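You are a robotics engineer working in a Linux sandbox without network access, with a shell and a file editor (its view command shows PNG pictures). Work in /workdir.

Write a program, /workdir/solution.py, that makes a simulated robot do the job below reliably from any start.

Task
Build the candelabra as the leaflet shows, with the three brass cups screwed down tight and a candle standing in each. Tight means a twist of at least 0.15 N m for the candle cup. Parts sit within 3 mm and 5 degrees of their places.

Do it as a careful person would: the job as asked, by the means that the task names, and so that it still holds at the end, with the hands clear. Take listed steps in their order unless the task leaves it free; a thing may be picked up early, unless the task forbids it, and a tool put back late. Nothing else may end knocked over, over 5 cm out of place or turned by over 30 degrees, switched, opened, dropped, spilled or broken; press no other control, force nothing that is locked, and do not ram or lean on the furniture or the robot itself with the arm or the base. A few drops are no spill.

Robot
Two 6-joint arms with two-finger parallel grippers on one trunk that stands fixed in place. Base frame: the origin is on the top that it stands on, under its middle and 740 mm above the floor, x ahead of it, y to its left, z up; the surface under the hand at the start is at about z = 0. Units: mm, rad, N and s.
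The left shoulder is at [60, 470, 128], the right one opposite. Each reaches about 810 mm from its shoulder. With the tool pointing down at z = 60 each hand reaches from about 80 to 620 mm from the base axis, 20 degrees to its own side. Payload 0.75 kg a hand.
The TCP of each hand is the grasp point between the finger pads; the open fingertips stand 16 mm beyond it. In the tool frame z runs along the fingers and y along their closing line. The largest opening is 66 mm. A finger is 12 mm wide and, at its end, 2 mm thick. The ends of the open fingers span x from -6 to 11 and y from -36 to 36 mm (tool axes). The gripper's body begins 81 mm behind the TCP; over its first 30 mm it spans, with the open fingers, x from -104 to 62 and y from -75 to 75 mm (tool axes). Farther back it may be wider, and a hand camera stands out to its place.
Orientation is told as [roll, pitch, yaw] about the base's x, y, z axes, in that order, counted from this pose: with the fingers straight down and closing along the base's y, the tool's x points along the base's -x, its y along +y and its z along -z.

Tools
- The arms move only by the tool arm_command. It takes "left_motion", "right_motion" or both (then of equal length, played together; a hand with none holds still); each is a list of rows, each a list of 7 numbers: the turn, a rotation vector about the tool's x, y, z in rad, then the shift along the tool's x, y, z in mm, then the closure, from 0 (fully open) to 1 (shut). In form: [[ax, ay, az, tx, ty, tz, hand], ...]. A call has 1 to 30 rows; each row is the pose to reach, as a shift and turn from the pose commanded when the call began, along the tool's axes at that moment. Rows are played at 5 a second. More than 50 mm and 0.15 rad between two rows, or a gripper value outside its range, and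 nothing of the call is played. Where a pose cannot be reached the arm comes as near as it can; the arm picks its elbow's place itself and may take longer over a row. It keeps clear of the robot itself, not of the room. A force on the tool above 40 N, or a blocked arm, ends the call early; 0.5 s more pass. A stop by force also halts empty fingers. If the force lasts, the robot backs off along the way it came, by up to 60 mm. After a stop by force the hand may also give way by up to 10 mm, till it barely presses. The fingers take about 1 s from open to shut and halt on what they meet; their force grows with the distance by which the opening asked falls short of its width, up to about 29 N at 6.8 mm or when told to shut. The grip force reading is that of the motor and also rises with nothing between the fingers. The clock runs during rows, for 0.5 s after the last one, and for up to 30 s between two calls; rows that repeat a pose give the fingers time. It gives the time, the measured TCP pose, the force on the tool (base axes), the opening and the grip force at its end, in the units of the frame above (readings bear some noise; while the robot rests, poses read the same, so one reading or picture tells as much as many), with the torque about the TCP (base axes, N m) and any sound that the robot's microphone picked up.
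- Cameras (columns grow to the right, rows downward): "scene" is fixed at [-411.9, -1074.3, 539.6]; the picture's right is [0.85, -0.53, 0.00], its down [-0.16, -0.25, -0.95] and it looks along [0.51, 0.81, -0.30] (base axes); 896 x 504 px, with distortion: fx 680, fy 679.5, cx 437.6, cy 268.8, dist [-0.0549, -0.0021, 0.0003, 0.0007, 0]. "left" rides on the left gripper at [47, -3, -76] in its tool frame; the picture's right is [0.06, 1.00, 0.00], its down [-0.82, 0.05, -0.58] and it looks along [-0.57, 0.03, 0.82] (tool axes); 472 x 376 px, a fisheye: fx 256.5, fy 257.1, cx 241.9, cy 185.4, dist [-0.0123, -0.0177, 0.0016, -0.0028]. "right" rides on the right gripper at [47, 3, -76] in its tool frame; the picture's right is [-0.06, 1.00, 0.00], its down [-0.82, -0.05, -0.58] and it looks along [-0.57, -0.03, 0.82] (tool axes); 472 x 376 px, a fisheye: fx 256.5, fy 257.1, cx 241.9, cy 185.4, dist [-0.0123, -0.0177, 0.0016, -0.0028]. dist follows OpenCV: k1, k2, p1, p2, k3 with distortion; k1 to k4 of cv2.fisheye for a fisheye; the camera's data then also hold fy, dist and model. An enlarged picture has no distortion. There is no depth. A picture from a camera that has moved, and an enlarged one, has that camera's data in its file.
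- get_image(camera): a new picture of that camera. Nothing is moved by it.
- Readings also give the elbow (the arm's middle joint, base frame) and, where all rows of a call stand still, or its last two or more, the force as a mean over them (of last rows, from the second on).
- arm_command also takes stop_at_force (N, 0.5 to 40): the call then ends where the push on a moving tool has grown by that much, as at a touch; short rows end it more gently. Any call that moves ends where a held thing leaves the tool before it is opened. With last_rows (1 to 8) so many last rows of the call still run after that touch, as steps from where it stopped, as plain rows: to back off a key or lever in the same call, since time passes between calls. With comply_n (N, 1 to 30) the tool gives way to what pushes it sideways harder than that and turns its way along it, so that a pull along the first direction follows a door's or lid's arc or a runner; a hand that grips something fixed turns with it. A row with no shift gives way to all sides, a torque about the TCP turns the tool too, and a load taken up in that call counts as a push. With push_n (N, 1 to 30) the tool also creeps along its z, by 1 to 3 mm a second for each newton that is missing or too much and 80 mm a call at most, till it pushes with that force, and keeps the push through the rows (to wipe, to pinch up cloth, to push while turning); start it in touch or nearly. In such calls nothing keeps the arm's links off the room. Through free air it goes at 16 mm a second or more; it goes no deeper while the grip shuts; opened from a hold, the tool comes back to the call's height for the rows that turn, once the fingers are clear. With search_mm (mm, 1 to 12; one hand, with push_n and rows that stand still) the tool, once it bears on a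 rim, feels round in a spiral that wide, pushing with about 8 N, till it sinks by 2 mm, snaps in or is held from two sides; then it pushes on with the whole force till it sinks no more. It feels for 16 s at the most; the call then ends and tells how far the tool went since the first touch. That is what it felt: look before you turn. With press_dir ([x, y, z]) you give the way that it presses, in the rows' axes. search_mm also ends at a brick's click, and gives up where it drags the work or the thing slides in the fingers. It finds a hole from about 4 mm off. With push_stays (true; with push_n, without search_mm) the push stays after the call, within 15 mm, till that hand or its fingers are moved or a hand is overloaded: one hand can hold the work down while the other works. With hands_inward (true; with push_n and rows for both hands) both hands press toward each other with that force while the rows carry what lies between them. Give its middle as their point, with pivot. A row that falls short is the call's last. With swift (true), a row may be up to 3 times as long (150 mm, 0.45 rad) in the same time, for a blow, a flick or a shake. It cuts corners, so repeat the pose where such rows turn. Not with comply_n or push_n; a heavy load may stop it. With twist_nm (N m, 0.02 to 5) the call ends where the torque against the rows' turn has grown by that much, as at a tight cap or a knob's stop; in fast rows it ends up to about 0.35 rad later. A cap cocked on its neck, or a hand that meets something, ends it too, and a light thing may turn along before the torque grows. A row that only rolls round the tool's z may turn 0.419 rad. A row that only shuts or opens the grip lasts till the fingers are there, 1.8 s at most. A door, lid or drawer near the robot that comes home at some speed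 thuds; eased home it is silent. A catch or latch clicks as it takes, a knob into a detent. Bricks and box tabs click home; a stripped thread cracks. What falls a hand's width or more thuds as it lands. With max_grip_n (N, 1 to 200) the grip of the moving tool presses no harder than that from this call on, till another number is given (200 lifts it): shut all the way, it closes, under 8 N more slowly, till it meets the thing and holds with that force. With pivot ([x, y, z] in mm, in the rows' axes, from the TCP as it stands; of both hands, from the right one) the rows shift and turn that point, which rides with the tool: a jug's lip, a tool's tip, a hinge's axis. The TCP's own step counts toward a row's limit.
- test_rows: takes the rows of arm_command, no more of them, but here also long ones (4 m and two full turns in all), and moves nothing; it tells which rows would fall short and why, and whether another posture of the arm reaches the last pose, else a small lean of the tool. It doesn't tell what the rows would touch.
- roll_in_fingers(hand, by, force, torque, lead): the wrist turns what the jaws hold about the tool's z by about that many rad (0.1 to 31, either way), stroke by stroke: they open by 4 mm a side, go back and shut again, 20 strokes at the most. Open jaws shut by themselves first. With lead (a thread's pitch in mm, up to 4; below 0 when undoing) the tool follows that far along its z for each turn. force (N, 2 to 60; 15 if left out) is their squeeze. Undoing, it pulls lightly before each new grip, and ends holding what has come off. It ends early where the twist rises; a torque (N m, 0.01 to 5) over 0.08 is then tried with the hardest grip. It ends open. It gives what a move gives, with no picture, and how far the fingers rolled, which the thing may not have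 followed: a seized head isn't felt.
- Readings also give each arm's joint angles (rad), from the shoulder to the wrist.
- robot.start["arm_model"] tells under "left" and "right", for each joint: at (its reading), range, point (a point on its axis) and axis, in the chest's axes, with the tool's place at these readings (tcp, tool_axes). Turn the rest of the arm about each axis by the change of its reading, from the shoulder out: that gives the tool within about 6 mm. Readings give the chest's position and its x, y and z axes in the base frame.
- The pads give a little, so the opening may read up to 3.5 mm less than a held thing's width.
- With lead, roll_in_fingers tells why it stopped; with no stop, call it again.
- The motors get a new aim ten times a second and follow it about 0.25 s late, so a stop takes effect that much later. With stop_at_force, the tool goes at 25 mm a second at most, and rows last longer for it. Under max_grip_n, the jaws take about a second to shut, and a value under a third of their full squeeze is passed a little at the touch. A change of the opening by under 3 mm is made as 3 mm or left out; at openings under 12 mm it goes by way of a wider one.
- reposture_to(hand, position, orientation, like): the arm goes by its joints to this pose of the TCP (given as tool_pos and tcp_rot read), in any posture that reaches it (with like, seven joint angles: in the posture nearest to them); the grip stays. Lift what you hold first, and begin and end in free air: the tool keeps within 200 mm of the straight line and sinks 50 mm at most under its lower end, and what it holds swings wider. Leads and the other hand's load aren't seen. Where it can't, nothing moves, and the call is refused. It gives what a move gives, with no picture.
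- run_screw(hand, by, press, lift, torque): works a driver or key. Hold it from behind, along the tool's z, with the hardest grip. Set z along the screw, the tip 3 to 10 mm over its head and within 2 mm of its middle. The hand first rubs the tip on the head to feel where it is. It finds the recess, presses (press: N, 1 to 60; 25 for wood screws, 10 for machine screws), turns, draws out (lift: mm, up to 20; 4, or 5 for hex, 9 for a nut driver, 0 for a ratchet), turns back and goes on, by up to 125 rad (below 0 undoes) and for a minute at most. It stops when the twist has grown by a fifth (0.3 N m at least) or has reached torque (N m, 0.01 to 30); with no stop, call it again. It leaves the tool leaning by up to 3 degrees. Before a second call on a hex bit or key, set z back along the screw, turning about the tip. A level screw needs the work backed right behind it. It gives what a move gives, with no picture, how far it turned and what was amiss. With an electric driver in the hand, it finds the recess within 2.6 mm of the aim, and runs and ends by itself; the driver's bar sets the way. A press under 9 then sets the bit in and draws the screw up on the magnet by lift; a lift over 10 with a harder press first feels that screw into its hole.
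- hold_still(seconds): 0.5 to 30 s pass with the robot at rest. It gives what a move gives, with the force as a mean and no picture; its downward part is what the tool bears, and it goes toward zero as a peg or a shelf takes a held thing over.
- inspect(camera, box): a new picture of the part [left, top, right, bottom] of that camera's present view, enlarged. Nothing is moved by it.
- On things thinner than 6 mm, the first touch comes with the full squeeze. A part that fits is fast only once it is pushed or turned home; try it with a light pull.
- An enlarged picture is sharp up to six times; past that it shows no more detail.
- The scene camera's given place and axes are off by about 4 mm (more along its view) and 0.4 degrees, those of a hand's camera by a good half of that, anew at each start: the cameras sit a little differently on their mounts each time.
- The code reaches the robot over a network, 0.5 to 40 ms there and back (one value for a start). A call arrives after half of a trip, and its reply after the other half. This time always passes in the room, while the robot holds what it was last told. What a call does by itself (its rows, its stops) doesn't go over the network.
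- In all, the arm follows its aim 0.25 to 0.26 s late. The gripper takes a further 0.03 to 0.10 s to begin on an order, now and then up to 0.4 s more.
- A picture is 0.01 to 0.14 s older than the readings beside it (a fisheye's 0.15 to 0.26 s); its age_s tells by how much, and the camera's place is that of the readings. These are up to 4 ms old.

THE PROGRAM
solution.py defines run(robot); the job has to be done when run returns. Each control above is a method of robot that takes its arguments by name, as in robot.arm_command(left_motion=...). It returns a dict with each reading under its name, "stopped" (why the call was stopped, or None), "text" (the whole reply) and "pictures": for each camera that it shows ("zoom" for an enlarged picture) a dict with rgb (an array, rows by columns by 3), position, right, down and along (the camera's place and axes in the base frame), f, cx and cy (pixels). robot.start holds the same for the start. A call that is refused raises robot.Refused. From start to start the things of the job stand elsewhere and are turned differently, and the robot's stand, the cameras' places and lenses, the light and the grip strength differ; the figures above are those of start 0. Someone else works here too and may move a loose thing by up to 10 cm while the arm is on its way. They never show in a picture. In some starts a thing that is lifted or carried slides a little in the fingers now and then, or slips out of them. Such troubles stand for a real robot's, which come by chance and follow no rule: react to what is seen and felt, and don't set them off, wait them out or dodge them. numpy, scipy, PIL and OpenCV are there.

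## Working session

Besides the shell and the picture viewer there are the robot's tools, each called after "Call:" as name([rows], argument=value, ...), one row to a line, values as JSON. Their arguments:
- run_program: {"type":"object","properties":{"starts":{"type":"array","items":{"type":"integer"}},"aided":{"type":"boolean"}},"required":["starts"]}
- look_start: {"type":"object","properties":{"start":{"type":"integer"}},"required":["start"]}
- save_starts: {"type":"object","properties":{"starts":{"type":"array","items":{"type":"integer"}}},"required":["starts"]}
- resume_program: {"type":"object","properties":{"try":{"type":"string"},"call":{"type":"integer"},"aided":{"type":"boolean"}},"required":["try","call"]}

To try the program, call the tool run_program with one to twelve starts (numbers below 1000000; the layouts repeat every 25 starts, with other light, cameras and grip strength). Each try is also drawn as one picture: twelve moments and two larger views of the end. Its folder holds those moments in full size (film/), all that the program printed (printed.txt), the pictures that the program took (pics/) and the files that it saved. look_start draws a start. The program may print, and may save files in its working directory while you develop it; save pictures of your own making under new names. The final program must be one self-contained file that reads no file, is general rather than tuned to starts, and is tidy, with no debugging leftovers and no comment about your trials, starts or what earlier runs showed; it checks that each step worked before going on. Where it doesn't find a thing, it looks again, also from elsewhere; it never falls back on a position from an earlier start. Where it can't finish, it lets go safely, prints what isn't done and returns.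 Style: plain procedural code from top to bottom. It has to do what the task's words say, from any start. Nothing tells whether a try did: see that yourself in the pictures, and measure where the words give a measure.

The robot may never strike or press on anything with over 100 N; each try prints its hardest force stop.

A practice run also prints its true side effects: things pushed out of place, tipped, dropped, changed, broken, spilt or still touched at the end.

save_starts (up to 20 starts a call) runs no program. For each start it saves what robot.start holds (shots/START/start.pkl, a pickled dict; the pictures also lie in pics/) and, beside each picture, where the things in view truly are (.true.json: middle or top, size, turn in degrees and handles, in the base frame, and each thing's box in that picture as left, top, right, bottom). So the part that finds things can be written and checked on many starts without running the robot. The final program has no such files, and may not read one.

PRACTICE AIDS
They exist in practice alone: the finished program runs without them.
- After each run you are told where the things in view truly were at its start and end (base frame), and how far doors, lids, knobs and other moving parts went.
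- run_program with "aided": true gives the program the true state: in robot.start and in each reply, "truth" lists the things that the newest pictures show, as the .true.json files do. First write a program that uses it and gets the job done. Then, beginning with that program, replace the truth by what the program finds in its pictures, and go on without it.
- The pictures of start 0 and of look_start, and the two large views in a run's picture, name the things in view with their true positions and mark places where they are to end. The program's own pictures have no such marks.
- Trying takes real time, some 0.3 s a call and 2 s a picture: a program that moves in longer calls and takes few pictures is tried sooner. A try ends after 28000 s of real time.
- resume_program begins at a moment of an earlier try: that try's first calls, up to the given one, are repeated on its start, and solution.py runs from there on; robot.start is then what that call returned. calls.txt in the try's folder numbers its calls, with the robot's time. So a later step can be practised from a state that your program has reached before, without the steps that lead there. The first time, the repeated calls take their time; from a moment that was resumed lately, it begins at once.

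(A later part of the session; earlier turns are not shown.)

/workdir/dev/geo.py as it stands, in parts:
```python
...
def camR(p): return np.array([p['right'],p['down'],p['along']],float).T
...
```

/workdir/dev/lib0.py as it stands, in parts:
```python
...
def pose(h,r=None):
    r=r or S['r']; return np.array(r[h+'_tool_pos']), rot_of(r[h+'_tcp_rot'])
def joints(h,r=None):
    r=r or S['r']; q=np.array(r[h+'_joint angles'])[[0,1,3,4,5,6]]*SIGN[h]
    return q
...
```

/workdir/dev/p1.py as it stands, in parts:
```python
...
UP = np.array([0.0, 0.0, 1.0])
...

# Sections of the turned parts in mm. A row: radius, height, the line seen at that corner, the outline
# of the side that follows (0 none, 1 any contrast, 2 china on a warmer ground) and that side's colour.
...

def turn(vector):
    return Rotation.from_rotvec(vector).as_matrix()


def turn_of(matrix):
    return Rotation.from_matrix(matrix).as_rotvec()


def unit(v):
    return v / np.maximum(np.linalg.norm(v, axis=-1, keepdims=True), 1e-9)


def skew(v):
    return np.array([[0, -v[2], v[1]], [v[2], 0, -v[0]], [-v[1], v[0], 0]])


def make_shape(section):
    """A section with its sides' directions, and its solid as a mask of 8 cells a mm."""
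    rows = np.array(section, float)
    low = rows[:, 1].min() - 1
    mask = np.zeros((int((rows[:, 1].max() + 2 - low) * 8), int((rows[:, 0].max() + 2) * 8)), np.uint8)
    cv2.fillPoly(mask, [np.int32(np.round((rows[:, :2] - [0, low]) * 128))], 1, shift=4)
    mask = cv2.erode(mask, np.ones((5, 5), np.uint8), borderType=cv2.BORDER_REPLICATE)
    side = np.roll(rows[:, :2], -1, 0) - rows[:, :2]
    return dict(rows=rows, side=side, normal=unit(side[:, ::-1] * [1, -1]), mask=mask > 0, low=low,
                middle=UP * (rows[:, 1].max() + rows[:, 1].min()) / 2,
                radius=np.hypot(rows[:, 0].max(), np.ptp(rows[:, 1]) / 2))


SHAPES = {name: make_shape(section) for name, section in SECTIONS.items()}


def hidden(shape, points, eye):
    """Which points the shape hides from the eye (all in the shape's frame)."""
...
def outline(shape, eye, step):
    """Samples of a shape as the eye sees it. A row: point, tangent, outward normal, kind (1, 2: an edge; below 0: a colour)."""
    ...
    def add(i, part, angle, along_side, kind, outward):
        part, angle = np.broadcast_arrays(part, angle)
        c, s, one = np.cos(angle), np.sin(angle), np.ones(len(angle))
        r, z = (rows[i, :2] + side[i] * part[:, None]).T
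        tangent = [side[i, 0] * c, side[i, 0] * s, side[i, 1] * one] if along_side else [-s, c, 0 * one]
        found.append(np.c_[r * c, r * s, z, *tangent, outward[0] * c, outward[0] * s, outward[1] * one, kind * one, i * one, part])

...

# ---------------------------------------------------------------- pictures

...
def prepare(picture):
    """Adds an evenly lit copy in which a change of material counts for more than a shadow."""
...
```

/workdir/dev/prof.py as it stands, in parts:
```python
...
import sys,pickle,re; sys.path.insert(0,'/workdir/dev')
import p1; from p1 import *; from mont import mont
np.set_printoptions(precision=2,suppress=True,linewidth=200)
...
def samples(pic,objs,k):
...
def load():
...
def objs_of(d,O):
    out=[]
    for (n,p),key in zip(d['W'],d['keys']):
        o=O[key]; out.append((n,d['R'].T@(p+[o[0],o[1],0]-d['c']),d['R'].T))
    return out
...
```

View /tmp/m.png

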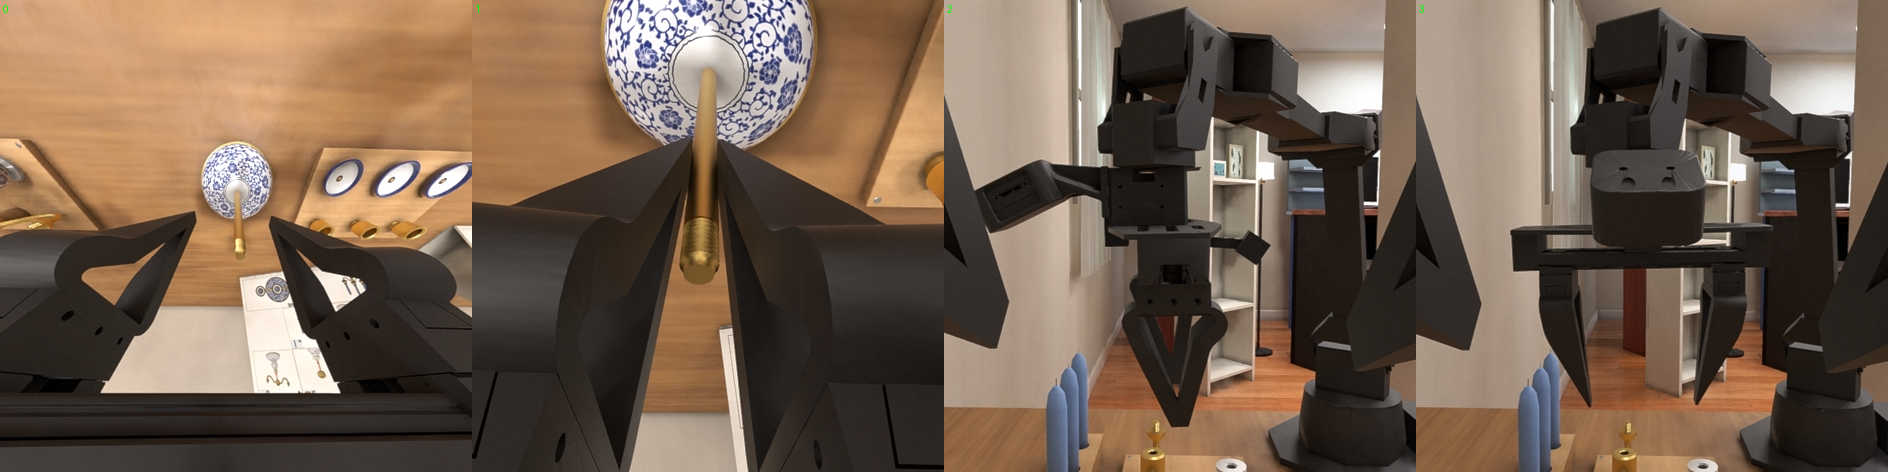

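```bash
cd /workdir; cat > /tmp/a.py <<'E'
import sys; sys.path.insert(0,'/workdir/dev')
import prof; from prof import *; from lib0 import *
V,O,sec=load()
for k in sec: SHAPES[k]=make_shape(sec[k])
C={}; wb={}
for d in V:
    if not d.get('side'): wb.setdefault((d['s'],d['h']),[]).append(d['pic']['rgb'][::8,::8].reshape(-1,3))
for k in wb:
    a=np.vstack(wb[k]).astype(float)+1; a=a[(a[:,2]/a[:,0]>.3)&(a[:,2]/a[:,0]<.62)]; wb[k]=np.array([1,.72,.47])/np.median(a/a[:,:1],0); print(k,wb[k],end=' ')
print()
for d in V[::2]:
    if d['ql']<.75: continue
    pic=prepare(dict(d['pic'])); objs=objs_of(d,O); im=pic['even']*wb[d['s'],d['h']]; free=np.ones((472,472),np.uint8)
    for k in range(len(objs)):
        s=samples(pic,objs,k)
        if s is None: continue
        S_,Q,uv,n=s; e=S_[:,9]<0; u=np.int32(uv[e]+.5); cv2.fillConvexPoly(free,cv2.convexHull(np.int32(uv)),0)
        for c,p in zip(S_[e,9],im[u[:,1],u[:,0]]): C.setdefault((objs[k][0],int(-c)),[]).append(p)
    if not d.get('side'): a=im[:380][cv2.erode(free,np.ones((9,9)))[:380]>0]; C.setdefault(('ground',0),[]).extend(a[::400])
for k,v in sorted(C.items()):
    v=np.array(v)+4; pc=lambda a:np.percentile(a,[3,10,50,90,97])
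    print(k,len(v),'G',pc(v[:,1]).astype(int),'B/G',pc(v[:,2]/v[:,1]),'G/R',pc(v[:,1]/v[:,0]))
M=[]
for s in range(25):
    st=pickle.load(open(f'shots/{s}/start.pkl','rb')); row=[]
    for h in SH:
        p,R=pose(h,st); pic=st['pictures'][h]; row+=[*(R.T@(pic['position']-p)),*np.degrees(rv(R.T@camR(pic))),*(fk(h,joints(h,st))[0]-p)]
    M.append(row+st['chest position'])
print(np.mean(M,0)); print(np.std(M,0))
# friction
X={h:[] for h in SH}
for s in(3,15,22,10):
    L=pickle.load(open(f'runs/009_start{s}/log.pkl','rb')); last={}
    for e in L['log']:
        h=e['h']; q=joints(h,e['read']); qc=ik(h,*e['cmd'][h],q)
        if h in last and qc is not None and not e['read'].get('stopped'): X[h].append(np.r_[s,qc-q,qc-last[h],q])
        last[h]=qc if qc is not None else q
for h in SH:
    A=np.array(X[h])
    for s in(3,15,22,10):
        a=A[A[:,0]==s]; o=''
        for j in range(6):
            p=a[a[:,7+j]>.05,1+j]*1e3; m=a[a[:,7+j]<-.05,1+j]*1e3; o+=f' | b{(np.median(p)+np.median(m))/2:5.1f} h{(np.median(p)-np.median(m))/2:4.1f} s{np.r_[p-np.median(p),m-np.median(m)].std():3.1f}'
        print(h[0],s,o)
E
python3 /tmp/a.py
```

```text
(3, 'left') [1.   0.98 0.93] (3, 'right') [1.   0.96 0.93] (15, 'left') [1.   1.02 1.01] (15, 'right') [1.   0.98 0.96] (22, 'left') [1.   1.06 1.07] (22, 'right') [1.   1.   0.98] (10, 'left') [1.   1.01 0.97] 
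('candle', 3) 2398 G [ 61  71  95 118 127] B/G [0.8  0.97 1.21 1.24 1.26] G/R [0.8  0.88 1.1  1.15 1.16]
('collar', 1) 257 G [ 68  76  95 178 223] B/G [0.39 0.43 0.54 0.65 0.86] G/R [0.62 0.64 0.73 0.81 0.96]
('cup', 1) 1789 G [ 63  73  95 132 162] B/G [0.21 0.27 0.42 0.53 0.57] G/R [0.57 0.61 0.65 0.78 0.81]
('foot', 1) 394 G [ 55  65 107 184 209] B/G [0.33 0.42 0.58 0.73 0.8 ] G/R [0.59 0.62 0.75 0.83 0.89]
('foot', 2) 299 G [133 150 198 238 255] B/G [0.84 0.9  0.94 0.95 0.96] G/R [0.88 0.92 0.95 0.96 0.97]
('foot', 4) 4267 G [ 71  93 156 217 238] B/G [0.82 0.91 1.   1.23 1.44] G/R [0.82 0.87 0.96 0.99 1.02]
('ground', 0) 27796 G [ 64  84 115 135 146] B/G [0.61 0.63 0.67 0.7  0.72] G/R [0.69 0.7  0.73 0.76 0.78]
('hub', 1) 1042 G [ 68  76  96 137 184] B/G [0.36 0.41 0.51 0.69 0.77] G/R [0.61 0.63 0.7  0.82 0.87]
('pan', 2) 1298 G [144 158 184 213 226] B/G [0.92 0.93 0.94 0.96 0.98] G/R [0.94 0.94 0.95 0.97 0.98]
('pan', 3) 1020 G [ 52  59  85 139 165] B/G [0.74 0.88 1.1  1.42 1.61] G/R [0.74 0.78 0.96 1.   1.02]
('rod', 1) 940 G [ 81  88 120 163 185] B/G [0.39 0.41 0.6  0.86 0.91] G/R [0.61 0.62 0.78 0.87 0.9 ]
('stem', 2) 868 G [ 74  83 122 155 214] B/G [0.74 0.82 0.91 0.94 0.96] G/R [0.77 0.82 0.91 0.94 0.95]
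('stem', 4) 1730 G [ 35  52 106 151 169] B/G [0.75 0.8  0.95 1.27 1.62] G/R [0.74 0.78 0.88 0.96 1.02]
('stud', 1) 361 G [ 72  83 111 174 196] B/G [0.37 0.45 0.53 0.67 0.78] G/R [0.61 0.67 0.76 0.82 0.91]
[ 47.12  -2.75 -75.14 -28.07 -26.43  83.64  -0.14   0.15   0.01  46.99   2.72 -75.81 -26.87 -28.5   90.2   -0.04   0.09   0.02  -0.01  -0.04 128.01]
[0.54 0.55 0.14 0.05 0.09 0.06 0.19 0.23 0.28 0.3  0.32 0.13 0.05 0.08 0.07 0.31 0.28 0.39 0.11 0.09 0.08]
l 3  | b -1.4 h 1.6 s4.2 | b -4.5 h 7.0 s5.2 | b  9.6 h 8.3 s5.5 | b -0.4 h 5.4 s5.7 | b-17.8 h 5.0 s4.2 | b -5.2 h 3.7 s6.8
l 15  | b -2.1 h 2.8 s7.7 | b -7.1 h 7.1 s6.4 | b 10.1 h 9.3 s5.0 | b  1.1 h 3.0 s7.7 | b-18.1 h 5.2 s4.7 | b -6.9 h 4.7 s11.0
l 22  | b  0.1 h 0.7 s5.9 | b -5.8 h 8.1 s5.2 | b  4.9 h 8.7 s5.7 | b -1.1 h 4.5 s4.9 | b-15.5 h 7.2 s5.2 | b -4.5 h 4.7 s6.8
l 10  | b -2.4 h 0.9 s6.5 | b -6.3 h 8.3 s7.6 | b 10.0 h 8.6 s7.8 | b  0.3 h 3.8 s6.6 | b-18.5 h 3.8 s4.4 | b -7.1 h 5.9 s7.9
r 3  | b  0.9 h 1.5 s5.0 | b -9.1 h 9.2 s9.1 | b 11.4 h 9.1 s10.6 | b  0.3 h 6.7 s7.5 | b-18.4 h 5.0 s6.3 | b  5.0 h 9.0 s8.9
r 15  | b  1.9 h 1.3 s5.6 | b -7.6 h 9.8 s6.3 | b  9.6 h 9.4 s5.5 | b -1.6 h 7.4 s7.9 | b-17.8 h 6.5 s5.3 | b  5.5 h 8.9 s7.9
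r 22  | b  1.0 h 0.9 s5.9 | b -9.9 h 7.6 s5.7 | b 12.7 h 8.3 s5.9 | b  2.8 h 7.8 s7.4 | b-19.8 h 6.2 s5.3 | b  5.6 h 9.1 s7.9
r 10  | b  1.1 h 1.3 s4.3 | b-12.8 h 9.0 s8.2 | b 16.4 h 9.2 s10.0 | b -3.4 h 8.5 s7.5 | b-22.3 h 7.2 s7.4 | b  5.9 h 9.2 s7.8
```

```bash
cd /workdir; cp dev/p1.py dev/p1_old.py; sed -i 's/import p1; from p1 import/from p1_old import/' dev/prof.py; python3 - <<'E'
s=open('dev/p1.py').read()
a=s.index('# Sections of the turned'); b=s.index('def turn(vector)')
s=s[:a]+'''# Sections of the turned parts in mm. A row: radius, height, the line seen at that corner, the outline of
# the side that follows (0 none, 1 any contrast, 2 china on a warmer ground) and that side's colour
# (0 unseen, 1 brass, 2 china, 3 blue).
SECTIONS = {
    'foot': [(0, 0, 0, 0, 0), (62, 0, 1, 1, 1), (62, 5.9, 1, 1, 1), (59.8, 7.2, 2, 2, 2), (58, 13, 0, 2, 2),
             (55.9, 17.4, 0, 2, 2), (48.2, 23.4, 0, 2, 2), (40.1, 28.2, 0, 2, 2), (30, 31.8, 0, 2, 2),
             (18, 34, 0, 0, 2), (4, 34, 0, 0, 0), (0, 34, 0, 0, 0)],
    'rod': [(0, 34, 0, 0, 0), (4, 34, 1, 1, 0), (4, 153, 1, 0, 0), (3.9, 153.1, 0, 1, 0), (3.9, 163.2, 0, 1, 0),
            (3, 166, 1, 0, 0), (0, 166, 0, 0, 0)],
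    'stem': [(4.8, 2, 0, 0, 0), (5.7, 0, 0, 0, 0), (17, 0, 1, 1, 2), (17, 4, 1, 1, 2), (13, 8, 0, 2, 2),
             (17.5, 13.3, 0, 2, 2), (21.7, 19.8, 0, 2, 2), (25.1, 28.2, 0, 2, 2), (26.1, 35.5, 0, 2, 2),
             (24.8, 44.6, 0, 2, 2), (21.4, 52, 0, 2, 2), (16.3, 57.8, 0, 2, 2), (12, 61.3, 0, 1, 2),
             (12, 69.5, 0, 1, 2), (14, 72, 1, 1, 2), (14, 75, 1, 0, 2), (5.7, 75, 1, 0, 0), (4.8, 73, 0, 0, 0)],
    'collar': [(4.8, 2, 0, 0, 0), (5.5, 0, 0, 0, 0), (11, 0, 1, 1, 1), (14, 3, 1, 1, 1), (14, 11, 1, 1, 1),
               (11, 14, 1, 0, 1), (5.5, 14, 1, 0, 0), (4.8, 12, 0, 0, 0)],
    'hub': [(4.8, 2, 0, 0, 0), (5.5, 0, 0, 0, 0), (11, 0, 1, 1, 1), (13, 2, 1, 1, 1), (13, 28, 1, 1, 1),
            (11, 30, 1, 0, 1), (5.5, 30, 1, 0, 0), (4.8, 28, 1, 0, 0)],
    'stud': [(0, -12, 0, 0, 0), (5, -12, 1, 1, 1), (11, -4, 1, 1, 1), (11, 0, 1, 0, 1), (3.8, 0, 1, 1, 1),
             (3.8, 11, 0, 1, 1), (2.9, 13, 1, 0, 1), (0, 13, 0, 0, 0)],
    'tube': [(0, -5.5, 0, 0, 0), (4, -5.5, 0, 0, 0), (4, -5, 0, 0, 0), (4, -4.9, 0, 1, 1), (4, 4.9, 0, 0, 0),
             (4, 5.5, 0, 0, 0), (0, 5.5, 0, 0, 0)],
    'pan': [(4.4, 0, 0, 0, 0), (13.3, 0, 1, 1, 0), (13.9, 2.4, 0, 1, 0), (24.6, 5.8, 0, 1, 3), (26, 7.5, 0, 1, 3),
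            (26, 13, 1, 0, 3), (23.9, 13, 1, 0, 3), (22.4, 8.4, 1, 0, 2), (13, 5.6, 0, 0, 2), (4.4, 5.4, 1, 0, 0)],
    'cup': [(3.4, 9, 0, 0, 0), (3.4, 0, 0, 0, 0), (8.8, 0, 1, 1, 1), (8.8, 2.5, 0, 1, 1), (7.6, 5, 0, 1, 1),
            (7.6, 9, 0, 1, 1), (14, 12, 1, 1, 1), (14, 32, 0, 1, 1), (15, 33, 1, 1, 1), (15, 36, 1, 0, 1),
            (12.7, 36, 1, 0, 1), (11, 34, 1, 0, 1), (11, 15, 1, 0, 1), (0, 15, 0, 0, 0), (0, 9, 0, 0, 0)],
    'candle': [(0, 0, 0, 0, 0), (9.5, 0, 1, 1, 3), (10.5, 1.5, 0, 1, 3), (10.5, 117.5, 0, 1, 3), (8, 132.5, 0, 1, 3),
               (2.8, 140, 1, 0, 3), (0, 140, 0, 0, 0)],
}
# The middle line of a branch of the brass arm (out from the hub, height), and the seats of its studs.
BRANCH = np.array([(13, 14.5), (24, 16.4), (33.3, 12.4), (41.9, 2), (49.8, -9.3), (58.6, -17.6), (67.7, -20.4),
                   (78.2, -17), (86.3, -9.5), (90, 1)])
STUDS = np.array([(90.0, 0, 14), (-90.0, 0, 14)])


'''+s[b:]
s=s.replace('''    side = np.roll(rows[:, :2], -1, 0) - rows[:, :2]
    return dict(rows=rows, side=side, normal=unit(side[:, ::-1] * [1, -1]), mask=mask > 0, low=low,
''','''    side = np.roll(rows[:, :2], -1, 0) - rows[:, :2]
    slabs = [(max(r, r + dr), z, z + dz) for (r, z), (dr, dz) in zip(rows[:, :2], side) if dz > 0.9]
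    return dict(rows=rows, side=side, normal=unit(side[:, ::-1] * [1, -1]), mask=mask > 0, low=low, slabs=slabs,
''').replace('''its sides' directions, and its solid as a mask of 8 cells a mm."""''','''its sides' directions, and its solid both as a mask of 8 cells a mm and as a stack of discs."""''')
s=s.replace('''SHAPES = {name: make_shape(section) for name, section in SECTIONS.items()}
''','''def make_parts(kind):
    """The turned shapes that a thing consists of, each with its place and axes in the thing."""
    if kind != 'arm':
        return [(make_shape(SECTIONS[name]), np.zeros(3), np.eye(3)) for name in ([kind, 'rod'] if kind == 'foot' else [kind])]
    hub, stud, tube = (make_shape(SECTIONS[name]) for name in ('hub', 'stud', 'tube'))
    parts = [(hub, np.zeros(3), np.eye(3))] + [(stud, seat, np.eye(3)) for seat in STUDS]
    for sign in (1, -1):
        for (x, z), (dx, dz) in zip((BRANCH[1:] + BRANCH[:-1]) / 2, np.diff(BRANCH, axis=0)):
            parts.append((tube, np.array([sign * x, 0, z]), turn([0, np.arctan2(sign * dx, dz), 0])))
    return parts


PARTS = {kind: make_parts(kind) for kind in ('foot', 'stem', 'collar', 'arm', 'pan', 'cup', 'candle')}
''')
s=s.replace(", kind * one, i * one, part])",", kind * one])")
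a=s.index('# ---------------------------------------------------------------- pictures')
s=s[:a].rstrip()+'\n'
open('dev/p1.py','w').write(s)
E
cat > dev/p2.py <<'E'


# ---------------------------------------------------------------- the arms' geometry

SHOULDERS = {'left': np.array([60.0, 470, 128]), 'right': np.array([60.0, -470, 128])}
MIRRORS = {'left': np.array([-1, 1, 1, -1, 1, -1]), 'right': np.ones(6)}
ELBOW, FOREARM, WRIST = np.array([59.55, 0, 300]), 300.0, 199.72
LOWEST = np.array([-2.95, -1.75, 0.1, -2.95, -1.75, -2.95])
HIGHEST = np.array([2.95, 1.18, 2.9, 2.95, 2.14, 2.95])
DOWN = np.diag([-1.0, 1, -1])


def about_y(angle):
    c, s = np.cos(angle), np.sin(angle)
    return np.array([[c, 0, s], [0, 1, 0], [-s, 0, c]])


def about_z(angle):
    c, s = np.cos(angle), np.sin(angle)
    return np.array([[c, -s, 0], [s, c, 0], [0, 0, 1]])


def chain(side, q):
    """The tool's place and axes at joint angles q, and a point on each joint's axis and that axis."""
    upper = about_z(q[0]) @ about_y(q[1])
    fore = upper @ about_y(q[2])
    palm = fore @ about_z(q[3]) @ about_y(q[4])
    shoulder = SHOULDERS[side]
    elbow = shoulder + upper @ ELBOW
    wrist = elbow + fore[:, 2] * FOREARM
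    return (wrist + palm[:, 2] * WRIST, palm @ about_z(q[5]), np.array([shoulder, shoulder, elbow, wrist, wrist, wrist]),
            np.array([UP, upper[:, 1], fore[:, 1], fore[:, 2], palm[:, 1], palm[:, 2]]))


def solve(side, place, axes, near):
    """The joint angles for a tool pose, with the wrist bent as at near; None where it is out of reach."""
    wrist = place - WRIST * axes[:, 2] - SHOULDERS[side]
    upper, crank = np.linalg.norm(ELBOW), np.arctan2(ELBOW[0], ELBOW[2])
    cosine = (wrist @ wrist - upper ** 2 - FOREARM ** 2) / (2 * upper * FOREARM)
    if abs(cosine) > 1:
        return None
    bend = np.arccos(cosine)
    waist = np.arctan2(wrist[1], wrist[0])
    lift = np.arctan2(np.hypot(*wrist[:2]), wrist[2]) - np.arctan2(FOREARM * np.sin(bend), upper + FOREARM * cosine) - crank
    m = (about_z(waist) @ about_y(lift + bend + crank)).T @ axes
    both = [np.array([waist, lift, bend + crank, np.arctan2(s * m[1, 2], s * m[0, 2]), s * np.arccos(np.clip(m[2, 2], -1, 1)),
                      np.arctan2(s * m[2, 1], -s * m[2, 0])]) for s in (1, -1)]
    return min(both, key=lambda q: np.abs(q - near)[3:5].sum())


# ---------------------------------------------------------------- what the robot believes

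# One Kalman filter holds every uncertain quantity: for each hand its joints' offsets (fixed ones and
# ones that wander with the posture) and the shift of its base, and the pose of each camera and thing
# in the frame of whatever carries it (a hand, another thing or the table).
state = {}
hands = {}
things = []
WANDER = 0.0015


def enlist(entry, sigmas):
    size = len(state['cov'])
    state['cov'] = np.pad(state['cov'], (0, len(sigmas)))
    entry['at'] = slice(size, size + len(sigmas))
    state['cov'][entry['at'], entry['at']] = np.diag(np.square(sigmas))
    state['entries'].append(entry)
    return entry


def true_joints(hand, q):
    return q + hand['error'][:6] + hand['error'][6:12]


def lever(place, axes):
    """Maps a small shift and turn of a frame at place, given along axes, to a twist about the base's origin."""
    return np.block([[axes, skew(place) @ axes], [np.zeros((3, 3)), axes]])


def pose_of(frame):
    """A frame's place and axes in the base frame."""
    if frame is None:
        return np.zeros(3), np.eye(3)
    if 'joints' in frame:
        place, axes = chain(frame['side'], true_joints(frame, frame['joints']))[:2]
        return place + frame['error'][12:], axes
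    place, axes = pose_of(frame['on'])
    return place + axes @ frame['place'], axes @ frame['axes']


def slopes_of(frame):
    """How a frame's pose depends on the filter's quantities."""
    if frame is None:
        return np.zeros((6, len(state['cov'])))
    if 'joints' in frame:
        points, axes = chain(frame['side'], true_joints(frame, frame['joints']))[2:]
        twists = np.r_[np.cross(points + frame['error'][12:], axes).T, axes.T]
        slopes = slopes_of(None)
        slopes[:, frame['at']] = np.c_[twists, twists, np.eye(6, 3)]
        return slopes
    slopes = slopes_of(frame['on'])
    slopes[:, frame['at']] += lever(pose_of(frame)[0], pose_of(frame['on'])[1])
    return slopes


def relative(frame, other, point=np.zeros(3)):
    """A point of frame and frame's axes as seen from other, with their slopes."""
    (place, axes), (origin, view) = pose_of(frame), pose_of(other)
    place = place + axes @ point
    slopes = np.linalg.solve(lever(place, view), slopes_of(frame) - slopes_of(other))
    return view.T @ (place - origin), view.T @ axes, slopes


def amend(change):
    for entry in state['entries']:
        step = change[entry['at']]
        if 'joints' in entry:
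            entry['error'] = entry['error'] + step
        else:
            entry['place'], entry['axes'] = entry['place'] + step[:3], turn(step[3:]) @ entry['axes']


def learn(frame, other, point, place, axes, weights, extra=0.0):
    """Takes in that frame's point and axes were found at place and axes as seen from other; weights whiten that."""
    total = np.zeros(len(state['cov']))
    for _ in range(3):
        now, now_axes, slopes = relative(frame, other, point)
        slopes = weights @ slopes
        miss = weights @ np.r_[place - now, turn_of(axes @ now_axes.T)] + extra + slopes @ total
        spread = state['cov'] @ slopes.T
        gain = np.linalg.solve(slopes @ spread + np.eye(len(weights)), spread.T).T
        amend(gain @ miss - total)
        total = gain @ miss
    cov = state['cov'] - gain @ spread.T
    state['cov'] = (cov + cov.T) / 2


def loosen(thing, sigmas):
    """Allows for an unseen move of a thing, along the axes of what carries it."""
    state['cov'][thing['at'], thing['at']] += np.diag(np.square(sigmas))


def settle(thing, on, place, axes, sigmas):
    """Says anew where a thing is, forgetting what was known of it."""
    thing.update(on=on, place=np.array(place, float), axes=axes)
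    state['cov'][thing['at']] = 0
    state['cov'][:, thing['at']] = 0
    loosen(thing, sigmas)


def hand_over(thing, on):
    """From now on the thing moves with another carrier."""
    place, axes, slopes = relative(thing, on)
    change = np.eye(len(state['cov']))
    change[thing['at']] = slopes
    state['cov'] = change @ state['cov'] @ change.T
    thing.update(on=on, place=place, axes=axes)


def new_thing(kind):
    return enlist(dict(kind=kind, on=None, place=np.zeros(3), axes=np.eye(3), sunk=-99), [1.0] * 6)


def note_joints(hand, q):
    keep = np.exp(-np.linalg.norm(q - hand['joints']) / 0.6 - 0.003)
    wander = np.arange(hand['at'].start + 6, hand['at'].start + 12)
    state['cov'][wander] *= keep
    state['cov'][:, wander] *= keep
    state['cov'][wander, wander] += WANDER ** 2 * (1 - keep ** 2)
    hand['error'][6:12] *= keep
    hand['joints'] = q


def read_pose(reply, side):
    return np.array(reply[side + '_tool_pos']), Rotation.from_euler('xyz', reply[side + '_tcp_rot']).as_matrix() @ DOWN


def read_joints(reply, side):
    return np.array(reply[side + '_joint angles'])[[0, 1, 3, 4, 5, 6]] * MIRRORS[side]


def camera_axes(picture):
    return np.array([picture['right'], picture['down'], picture['along']], float).T


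def begin(robot):
    state.clear()
    state.update(robot=robot, cov=np.zeros((0, 0)), entries=[], fixtures=[])
    things.clear()
    for side in SHOULDERS:
        place, axes = read_pose(robot.start, side)
        picture = robot.start['pictures'][side]
        hand = hands[side] = dict(side=side, joints=read_joints(robot.start, side), error=np.zeros(15), lens=picture, tint=np.ones(3),
                                  mount=(axes.T @ (picture['position'] - place), axes.T @ camera_axes(picture)),
                                  aim=(place, DOWN), closure=0.0, gap=robot.start[side + '_finger_gap'],
                                  bias=np.array([0, -7, 10, 0, -18, 0]) * 1e-3, reply=robot.start)
        enlist(hand, [0.03, 0.012, 0.015, 0.06, 0.03, 0.04] + [WANDER] * 6 + [4.0, 4.0, 2.5])
        hand['camera'] = enlist(dict(on=hand, place=hand['mount'][0], axes=hand['mount'][1]), [1.8] * 3 + [0.004] * 3)
E
cat > dev/p3.py <<'E'


# ---------------------------------------------------------------- seeing

def pixels(picture, points):
    return points[..., :2] / np.maximum(points[..., 2:], 1.0) * picture['f'] + [picture['cx'] - 0.25, picture['cy'] - 0.25]


def prepare(hand, picture):
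    """Adds to a picture its colours, the robot's own dark parts and a copy in which a change of material outweighs a shadow."""
    rgb = cv2.GaussianBlur(picture['rgb'].astype(np.float32), (0, 0), 0.8) * hand['tint'].astype(np.float32)
    lit = rgb[::4, ::4, 1]
    rgb *= 115 / np.clip(np.percentile(lit[lit >= min(55, lit.max())], 50), 80, 160)
    red, green, blue = np.moveaxis(rgb + 4, 2, 0)
    cold = blue / green
    dark = (red < 80) & (cold > 0.7) & (cold < 1.15) & (blue < 1.1 * red)
    dark = cv2.morphologyEx(dark.astype(np.uint8), cv2.MORPH_OPEN, np.ones((9, 9), np.uint8))
    picture['clear'] = cv2.dilate(dark, np.ones((7, 7), np.uint8)) == 0
    gleam = np.minimum((green - 140) / 25, (0.9 - cold) / 0.05)
    picture['colours'] = np.clip(np.dstack([np.maximum((0.64 - cold) / 0.07, gleam), (cold - 0.75) / 0.1, (cold - 0.95) / 0.1]), 0, 1)
    picture['plain'] = rgb @ np.array([[0.3, 0.5, 0.1], [-0.8, 0, 1.45], [-0.8, 1.1, 0]], np.float32).T
    picture['fields'] = {}
    return picture


def take_picture(hand, points):
    """An enlarged picture of some points (in the camera's frame), or None where they are out of view."""
    lens = hand['lens']
    aside = np.linalg.norm(points[:, :2], axis=1, keepdims=True)
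    at = unit(points[:, :2]) * np.arctan2(aside, points[:, 2:]) * lens['f'] + [lens['cx'], lens['cy']]
    size = np.array(lens['rgb'].shape[1::-1])
    low, high = np.clip(at.min(0), 0, size), np.clip(at.max(0), 0, size)
    if (high - low).min() < 15:
        return None
    time.sleep(max(0.0, state.pop('unsettled', 0.0)))
    picture = state['robot'].inspect(camera=hand['side'], box=[*map(float, low), *map(float, high)])['pictures']['zoom']
    axes = camera_axes(picture) @ hand['mount'][1].T
    q = solve(hand['side'], picture['position'] - axes @ hand['mount'][0], axes, hand['joints'])
    if q is not None and np.abs(q - hand['joints']).max() < 0.05:
        note_joints(hand, q)
    return prepare(hand, picture)


def field(picture, blur):
    """Edge directions and colours of a picture, blurred, with a rim of zeros."""
    fields = picture['fields']
    if not fields:
        gx, gy = (cv2.Sobel(picture['plain'], -1, dx, 1 - dx) / 8 for dx in (1, 0))
        twice = (gx * gx - gy * gy).sum(2) + 2j * (gx * gy).sum(2)
        strength = np.sqrt(np.abs(twice)) + 1e-6
        twice /= strength ** 2
        clear = np.clip((strength - 1.5) / 6, 0, 1)
        china = gx[..., 1] + 1j * gy[..., 1]
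        china *= np.clip((np.abs(china) - 5) / 10, 0, 1) / (np.abs(china) + 1e-6)
        waves = [clear * twice, clear * twice ** 2, china]
        layers = np.dstack([part(wave) for wave in waves for part in (np.real, np.imag)] + [picture['colours']])
        fields[0] = np.pad(layers * picture['clear'][..., None], ((1, 1), (1, 1), (0, 0))).astype(np.float32)
    if blur not in fields:
        fields[blur] = cv2.GaussianBlur(fields[0], (0, 0), blur)
        fields[blur][..., :6] *= max(1.0, blur / 1.5) ** 0.7
        fields[blur][[0, -1]] = fields[blur][:, [0, -1]] = 0
    return fields[blur]


def sample(picture, thing, place, axes, others=()):
    """The visible samples of a thing at a pose in the camera's frame: points, normals in the picture and kinds."""
    own = [(shape, place + axes @ offset, axes @ turned) for shape, offset, turned in PARTS[thing['kind']]]
    rows = []
    for shape, origin, turned in own:
        found = outline(shape, -turned.T @ origin, max(0.7, 5 * np.linalg.norm(origin + turned @ shape['middle']) / picture['f']))
        found[:, :9] = (found[:, :9].reshape(-1, 3) @ turned.T).reshape(-1, 9)
        found[:, :3] += origin
        rows.append(found)
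    rows = np.vstack(rows)
    rows = rows[((rows[:, :3] - place) @ axes[:, 2] > thing['sunk']) & (rows[:, 2] > 15)]
    for shape, origin, turned in [*others, *own]:
        rows = rows[~hidden(shape, (rows[:, :3] - origin) @ turned, -turned.T @ origin)]
    at = pixels(picture, rows[:, :3])
    normal = unit(pixels(picture, rows[:, :3] + 0.01 * unit(rows[:, 3:6])) - at)[:, ::-1] * [-1, 1]
    outward = pixels(picture, rows[:, :3] + 0.01 * rows[:, 6:9]) - at
    return rows[:, :3], normal * np.where((outward * normal).sum(1) < 0, -1, 1)[:, None], rows[:, 9].astype(int)


def in_view(picture, at, margin=4):
    inside = ((at >= margin) & (at < np.array(picture['clear'].shape[::-1]) - margin - 1)).all(-1)
    index = np.where(inside[..., None], at + 0.5, 0).astype(int)
    return inside & picture['clear'][index[..., 1], index[..., 0]], index


def search(picture, samples, cov, finest, count, budget=5000):
    """The best shifts of some samples within three sigmas of cov, and their scores."""
    points, normal, kind = samples
    edges, colours = np.flatnonzero(kind > 0), np.flatnonzero(kind < 0)
    chosen = np.r_[edges[::len(edges) // 130 + 1], colours[::len(colours) // 30 + 1]]
    points, kind, wave = points[chosen], kind[chosen], normal[chosen] @ [1, 1j]
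    waves = [0.7 * wave ** 2 * (kind == 1), 0.3 * wave ** 4 * (kind == 1), -wave * (kind == 2)]
    weights = np.c_[np.array([part(w) for w in waves for part in (np.real, np.imag)]).T / max(1, (kind > 0).sum()),
                    0.4 * (kind[:, None] == [-1, -2, -3]) / max(1, (kind < 0).sum())].astype(np.float32)
    middle = points.mean(0)
    scale = picture['f'] / middle[2]
    ray = unit(middle)
    extent = np.linalg.norm(np.cross(points - middle, ray), axis=1).mean()
    stretch = np.eye(3) + np.outer(ray, ray) * (np.linalg.norm(middle) / max(extent, 3.0) - 1)
    squeeze = np.linalg.inv(stretch)
    spreads, directions = np.linalg.eigh(squeeze @ cov @ squeeze.T)
    ranges, basis = 3 * np.sqrt(np.maximum(spreads, 1e-6)), stretch @ directions
    step = max(finest, 1.5 / scale)
    while np.prod(2 * np.round(ranges / step) + 1) > budget:
        step *= 1.15

    def scores(shifts):
        layers = field(picture, 2 ** max(0, round(2 * np.log2(0.6 * step * scale)) / 2))
        index = np.clip(pixels(picture, points + (shifts @ basis.T)[..., None, :]) + 1.5, 0, np.array(layers.shape[1::-1]) - 1).astype(int)
        return np.einsum('...pk,pk->...', layers[index[..., 1], index[..., 0]], weights)

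    grid = np.stack(np.meshgrid(*[np.arange(-n, n + 1) for n in np.round(ranges / step)]), -1).reshape(-1, 3) * step
    value, best = scores(grid), []
    while len(best) < 3 * count and value.max() > -9:
        best.append(grid[value.argmax()])
        value[np.abs(grid - best[-1]).max(1) < 1.5 * step] = -9
    best, around = np.array(best), np.stack(np.meshgrid(*[[-1, 0, 1]] * 3), -1).reshape(-1, 3)
    while step > 1.4 * max(finest, 1.2 / scale):
        step /= 1.6
        tries = np.clip(best[:, None] + around * step, -ranges - step, ranges + step)
        best = tries[np.arange(len(best)), scores(tries).argmax(1)]
    value, found = scores(best), []
    for k in np.argsort(-value):
        if all(np.abs(best[k] - best[j]).max() > step for j in found):
            found.append(k)
    return best[found[:count]] @ basis.T, value[found[:count]]


def find_edges(picture, at, normal, kind, reach):
    """For each sample, how far along its normal the likeliest edge lies and how clear that edge is."""
    offsets = np.arange(-np.ceil(reach) - 2, np.ceil(reach) + 3)
    tangent = normal[:, ::-1] * [-1, 1]
    strips = [cv2.remap(picture['plain'], ((at + side * tangent)[:, None] + normal[:, None] * offsets[:, None]).astype(np.float32),
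                        None, cv2.INTER_LINEAR, borderMode=cv2.BORDER_REPLICATE) for side in (-1.5, 0, 1.5)]
    mean = sum(strips) / 3
    across, along = (mean[:, :-2] - mean[:, 2:]) / 2, (strips[2] - strips[0])[:, 2:-2] / 3
    china = (kind == 2)[:, None]
    slope = np.where(china, np.maximum(across[..., 1] - 2, 0), np.linalg.norm(across, axis=2))
    askew = np.where(china, np.abs(along[..., 1]) / 2, np.linalg.norm(along, axis=2))
    middle = slope[:, 1:-1]
    peak = (middle >= slope[:, :-2]) & (middle > slope[:, 2:])
    offset = offsets[2:-2] + peak * 0.5 * (slope[:, :-2] - slope[:, 2:]) / np.minimum(slope[:, :-2] - 2 * middle + slope[:, 2:], -1e-6)
    clear = peak * np.clip((middle - 1) / 4, 0, 1) * np.clip(1.3 - 2 * askew / np.maximum(middle, 1e-3), 0, 1)
    best = (clear * (1 + 0.15 * np.log1p(middle)) * np.exp(-0.5 * (offset / (0.6 * reach)) ** 2)).argmax(1)
    each = np.arange(len(at))
    return offset[each, best], clear[each, best]


def fit(picture, samples, centre, move, prior, reaches):
    """Refines the shift and turn (about centre) that lays samples on the picture's edges."""
    points, normal, kind = samples
    tolerance = max(1.0, 0.22 * picture['f'] / max(centre[2], 40))
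    for reach in reaches:
        moved = (points - centre) @ turn(move[3:]).T + centre + move[:3]
        at = pixels(picture, moved)
        seen, index = in_view(picture, at)
        use = seen & (kind > 0)
        if use.sum() < 25:
            return None
        q, n = moved[use], normal[use]
        offset, clear = find_edges(picture, at[use], n, kind[use], reach * tolerance)
        slopes = picture['f'] / q[:, 2:] * np.c_[n, -(n * q[:, :2]).sum(1) / q[:, 2]]
        slopes = np.c_[slopes, np.cross(q - centre - move[:3], slopes)]
        step, sigma = np.zeros(6), 0.25 * reach * tolerance
        for _ in range(4):
            weight = clear / (1 + ((offset - slopes @ step) / sigma) ** 2) ** 2 / sigma ** 2 * min(0.15, 25 / use.sum())
            information, pull = slopes.T @ (slopes * weight[:, None]), slopes.T @ (weight * offset)
            step = np.linalg.solve(information + prior, pull - prior @ move)
        move = np.r_[move[:3] + step[:3], turn_of(turn(step[3:]) @ turn(move[3:]))]
    hits = np.exp(-((offset - slopes @ step) / (1.1 * tolerance)) ** 4) * np.clip(clear * 4, 0, 1)
    tinted = seen & (kind < 0)
    colour = (picture['colours'][index[tinted, 1], index[tinted, 0], -kind[tinted] - 1].sum() + 2) / (tinted.sum() + 3)
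    quality = hits.sum() / (use.sum() + 8) * min(1.0, 0.25 + colour * 1.4)
    return dict(move=move, information=information, pull=pull - information @ step, quality=quality,
                share=use.sum() / (kind > 0).sum(), surprise=move @ prior @ move, hits=hits, at=at[use])


def solids(frame, which):
    """The turned shapes of some things, as seen from a frame."""
    origin, view = pose_of(frame)
    found = []
    for thing in which:
        place, axes = pose_of(thing)
        found += [(shape, view.T @ (place + axes @ offset - origin), view.T @ axes @ turned) for shape, offset, turned in PARTS[thing['kind']]]
    return found


def middle_of(thing):
    return PARTS[thing['kind']][0][0]['middle']


def match(hand, picture, thing):
    """The best fit of a thing in a picture, near where it is believed to be."""
    point = middle_of(thing)
    centre, axes, slopes = relative(thing, hand['camera'], point)
    cov = slopes @ state['cov'] @ slopes.T + np.diag([0.3] * 3 + [0.003] * 3) ** 2
    others = solids(hand['camera'], [other for other in things if other is not thing])
    samples = sample(picture, thing, centre - axes @ point, axes, others if np.trace(cov[:3, :3]) < 15 ** 2 else ())
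    if (samples[2] > 0).sum() < 25:
        return None
    extent = np.sqrt(((samples[0] - centre) ** 2).sum(1).mean())
    wobble = 0.4 * extent * np.sqrt(np.linalg.eigvalsh(cov[3:, 3:])[-2:].mean())
    shifts = search(picture, samples, cov[:3, :3] + 0.5 * np.eye(3), wobble, 4)[0]
    prior, wide = np.linalg.inv(cov * 2), np.clip(3 * wobble * picture['f'] / max(centre[2], 40), 4, 14)
    moves = [np.r_[shift, cov[3:, :3] @ np.linalg.solve(cov[:3, :3], shift)] for shift in shifts]

    def best_of(fits):
        return max(filter(None, fits), key=lambda f: f['quality'] * min(1, 0.6 + f['share']) - 0.003 * f['surprise'], default=None)

    def resample(move):
        turned = turn(move[3:]) @ axes
        points, normal, kind = sample(picture, thing, centre + move[:3] - turned @ point, turned, others)
        return (points - centre - move[:3]) @ turn(move[3:]) + centre, normal, kind

    best = best_of([fit(picture, resample(move) if np.linalg.norm(move[:3]) > 5 else samples, centre, move, prior, (wide, 0.7 * wide, 4, 3, 2))
                    for move in moves])
    if best is None:
        return None
    samples = resample(best['move'])
    depth = np.r_[unit(centre), 0, 0, 0] * 1.5 * centre[2] * np.linalg.norm(centre) / picture['f'] / extent
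    best = best_of([fit(picture, samples, centre, best['move'] + k * depth, prior, (3, 2.5, 2, 2)) for k in (0, -1, 1, -2, 2)])
    if best is not None:
        best.update(place=centre + best['move'][:3], axes=turn(best['move'][3:]) @ axes)
    return best


def accept(hand, thing, found):
    """Takes a fit into the filter, with an allowance for the errors that all its edges share."""
    values, vectors = np.linalg.eigh(found['information'])
    values = np.maximum(values, 1e-9)
    weights = np.sqrt(values)[:, None] * vectors.T
    ray, far = unit(found['place']), np.linalg.norm(found['place'])
    shared = np.diag([0.05 + 0.0004 * far] * 3 + [0.002] * 3) ** 2
    shared[:3, :3] += np.outer(ray, ray) * (0.004 * far) ** 2
    whiten = np.linalg.inv(np.linalg.cholesky(np.eye(6) + weights @ shared @ weights.T))
    learn(thing, hand['camera'], middle_of(thing), found['place'], found['axes'], whiten @ weights,
          whiten @ (vectors.T @ found['pull'] / np.sqrt(values)))


def picture_of(hand, thing):
    centre, axes, slopes = relative(thing, hand['camera'], middle_of(thing))
    margin = 5 + 3 * np.sqrt(np.linalg.eigvalsh((slopes @ state['cov'] @ slopes.T)[:3, :3]))[1]
    corners = np.r_[np.eye(3), -np.eye(3)]
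    points = [origin + turned[:, 2] * z + corners * (r + margin) for shape, origin, turned in solids(hand['camera'], [thing])
              for r, *ends in shape['slabs'] for z in ends]
    return take_picture(hand, np.vstack(points)) if centre[2] > 20 else None


def see(hand, thing, least=0.55):
    """Looks at a thing and, where it is found as expected, learns from it."""
    picture = picture_of(hand, thing)
    found = picture and match(hand, picture, thing)
    good = bool(found) and found['quality'] > least and found['surprise'] < 25
    trace('see', hand, thing, picture, found, good)  #DEV
    if good:
        accept(hand, thing, found)
    return good
E
cat > dev/t1.py <<'E'
"offline: replay calibration views through the filter"
import sys,pickle; sys.path.insert(0,'/workdir/dev')
exec(''.join(open(f'/workdir/dev/p{i}.py').read() for i in(1,2,3)))
np.set_printoptions(precision=2,suppress=True,linewidth=200)
NAMES={'candelabra foot':('foot',0),'china stem':('stem',12),'brass collar':('collar',12),'brass arm':('arm',40),'drip pan':('pan',12),'candle cup':('cup',12),'dinner candle':('candle',8)}
class Rb: pass
rng=np.random.default_rng(0)
for s in map(int,sys.argv[1:]):
    L=pickle.load(open(f'runs/009_start{s}/log.pkl','rb')); rb=Rb(); rb.start=L['start']; begin(rb); Q={}; t0=time.time(); n=0
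    for h in hands:
        for e in [e for e in L['pics'] if e['h']==h]:
            hand=hands[h]; pic=e['pic']; A=camera_axes(pic)@hand['mount'][1].T
            note_joints(hand,solve(h,pic['position']-A@hand['mount'][0],A,read_joints(e['read'],h))); pic=prepare(hand,dict(pic))
            for t in e['truth']:
                if t['name'] not in NAMES: continue
                k,z=NAMES[t['name']]; p=np.array([*t['centre'][:2],z],float)
                th=[x for x in things if x['kind']==k and np.abs(x['true']-p).max()<3]
                if not th:
                    for x in things:
                        if k=='foot' and x['kind']=='foot': things.remove(x); break
                    x=new_thing(k); x['true']=p; settle(x,None,p+rng.normal(size=3)*[4,4,3*(k!='foot')],about_z(np.pi/2),[6,6,.2 if k=='foot' else 6,.004,.004,.03]); things.append(x); x['sunk']=30 if k=='candle' else -99
            out=''
            for x in things:
                c=relative(x,hand['camera'],middle_of(x))[0]
                if c[2]<30 or np.abs(pixels(pic,c)-236).max()>215 or np.linalg.norm(c)>400: continue
                f=match(hand,pic,x); n+=1
                if f is None: out+=f" {x['kind']}:none"; continue
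                ok=f['quality']>.55 and f['surprise']<25; Q.setdefault(x['kind'],[]).append((f['quality'],f['surprise']))
                if ok: accept(hand,x,f)
                else: out+=f" {x['kind']}:{f['quality']:.2f}/{f['surprise']:.0f}/{f['share']:.1f}"
            if out: print(h[0],out,end=' ;')
        print('\n',h,hand['error'][:6]*1e3,hand['error'][12:],hand['camera']['place']-hand['mount'][0])
    print(s,f'{(time.time()-t0)/n:.2f}s',{k:(np.percentile(np.array(v)[:,0],[10,50]).round(2).tolist(),np.percentile(np.array(v)[:,1],[50,90]).round(1).tolist()) for k,v in Q.items()})
    print(*[(x['kind'],(x['place']-x['true']).round(1).tolist()) for x in things])
E
export OMP_NUM_THREADS=1; (python3 dev/t1.py 3 15 > /tmp/o1 2>&1 &  python3 dev/t1.py 22 10 > /tmp/o2 2>&1; wait); cat /tmp/o1 /tmp/o2
```

```text
 left [ -9.61   2.39  -7.32  32.46 -12.43  20.51] [-3.83 -1.59 -0.9 ] [0.36 2.18 2.46]
r  arm:0.41/0/0.9 ;r  cup:none ;r  cup:0.52/0/1.0 ;
 right [ -2.51   3.1    3.2    2.41  15.8  -42.12] [ 2.1   0.48 -0.56] [-0.2  -1.17  0.9 ]
3 0.10s {'pan': ([0.7, 0.82], [0.1, 0.5]), 'cup': ([0.6, 0.69], [0.1, 0.4]), 'foot': ([0.81, 0.83], [0.1, 0.3]), 'stem': ([0.68, 0.7], [0.1, 0.7]), 'collar': ([0.82, 0.87], [0.1, 0.3]), 'arm': ([0.76, 0.8], [0.2, 0.4]), 'candle': ([0.82, 0.84], [0.2, 0.5])}
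('foot', [-0.6, 0.7, 0.0]) ('stem', [-1.7, -0.1, -1.3]) ('collar', [-1.8, 0.3, -1.6]) ('arm', [-1.8, -0.4, -1.3]) ('pan', [0.9, 0.2, -0.4]) ('candle', [-0.8, -0.3, -2.1]) ('pan', [0.4, 0.3, -0.5]) ('candle', [-0.3, -0.6, 1.1]) ('pan', [-0.2, 0.3, -0.4]) ('candle', [-0.2, -1.2, 0.7]) ('cup', [0.8, -0.4, 0.1]) ('cup', [0.3, -0.2, 0.1]) ('cup', [-0.3, -0.1, 0.2])

 left [-23.18   2.78  -6.42  71.59  -1.67 -16.21] [-2.35 -3.64 -0.45] [0.72 2.29 1.15]
r  foot:0.38/8/0.6 ;
 right [-3.87 -1.27  5.33 16.93  0.08 15.04] [ 2.18 -0.76  0.34] [ 1.7  -1.95 -3.04]
15 0.10s {'pan': ([0.66, 0.82], [0.1, 0.8]), 'cup': ([0.59, 0.69], [0.1, 0.6]), 'foot': ([0.79, 0.85], [0.2, 0.7]), 'stem': ([0.63, 0.67], [0.3, 0.6]), 'arm': ([0.72, 0.77], [0.1, 0.4]), 'candle': ([0.82, 0.84], [0.2, 0.6]), 'collar': ([0.76, 0.8], [0.1, 0.5])}
('stem', [0.1, 0.6, -0.3]) ('collar', [0.4, 1.0, -0.7]) ('arm', [0.3, 0.7, -0.3]) ('pan', [-0.6, 0.4, -0.7]) ('candle', [0.9, 1.0, -0.4]) ('pan', [-0.6, 0.5, -0.6]) ('candle', [1.2, 0.9, 5.2]) ('pan', [-0.7, 0.5, -0.5]) ('candle', [2.3, 0.5, 1.9]) ('cup', [-0.7, 0.3, -0.1]) ('cup', [-0.8, 0.5, 0.1]) ('cup', [-0.8, 0.6, 0.2]) ('foot', [-0.3, 0.5, 0.0])

 left [ -3.44  -0.62   2.72  33.39   4.84 -11.57] [-0.14 -2.16 -0.16] [1.95 1.87 2.  ]
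r  pan:0.51/0/1.0 ;r  cup:0.54/0/0.6 ;r  cup:0.52/0/1.0 ;
 right [ 0.82  0.1   2.09  0.14 10.54  5.33] [ 1.39  0.2  -0.36] [-1.91  0.98 -1.21]
22 0.10s {'pan': ([0.62, 0.77], [0.1, 0.4]), 'cup': ([0.57, 0.66], [0.1, 0.3]), 'foot': ([0.78, 0.82], [0.1, 0.2]), 'stem': ([0.58, 0.61], [0.1, 0.3]), 'collar': ([0.79, 0.82], [0.1, 0.4]), 'arm': ([0.72, 0.77], [0.1, 0.2]), 'candle': ([0.83, 0.85], [0.2, 0.4])}
('foot', [-1.2, 0.5, 0.0]) ('stem', [-1.2, 0.0, -0.7]) ('collar', [-0.6, -0.0, -1.0]) ('arm', [-1.2, -0.0, -0.5]) ('pan', [-1.4, -0.3, -0.9]) ('candle', [-0.6, 0.1, -0.7]) ('pan', [-1.3, 0.1, -0.8]) ('candle', [0.0, -0.1, 1.1]) ('pan', [-1.3, -0.3, -0.5]) ('candle', [0.0, -0.5, 0.7]) ('cup', [-1.5, -0.4, -0.2]) ('cup', [-1.4, -0.3, -0.1]) ('cup', [-1.4, -0.1, 0.1])

 left [-18.04   2.8   -2.89  65.6    7.28 -22.64] [-0.67 -4.15 -0.67] [-0.52 -1.93  0.97]
r  stem:0.51/1/0.6 arm:0.36/1/1.0 ;r  cup:0.47/0/1.0 ;r  cup:0.53/0/0.8 ;
 right [ 34.77   6.8   -6.68 -98.47  10.78 -58.19] [ 2.19  3.56 -1.92] [-3.49  0.93  4.91]
10 0.09s {'pan': ([0.69, 0.82], [0.1, 0.4]), 'cup': ([0.61, 0.7], [0.1, 0.7]), 'foot': ([0.8, 0.82], [0.2, 0.4]), 'stem': ([0.52, 0.59], [0.7, 0.9]), 'collar': ([0.81, 0.86], [0.4, 0.8]), 'arm': ([0.72, 0.78], [0.6, 1.6]), 'candle': ([0.84, 0.88], [0.2, 0.9])}
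('foot', [-0.5, 0.2, 0.1]) ('stem', [0.3, -0.3, -0.3]) ('collar', [0.9, -0.0, -1.1]) ('arm', [0.5, -0.0, -1.1]) ('pan', [-1.0, 0.1, -1.2]) ('candle', [1.8, 0.8, -2.0]) ('pan', [-1.8, 0.3, -0.9]) ('candle', [1.5, 0.3, -1.4]) ('pan', [-1.3, -0.1, -1.1]) ('candle', [2.2, -0.2, -1.5]) ('cup', [-1.2, -0.2, -0.4]) ('cup', [-1.4, -0.1, -0.2]) ('cup', [-1.5, 0.1, -0.0])
```

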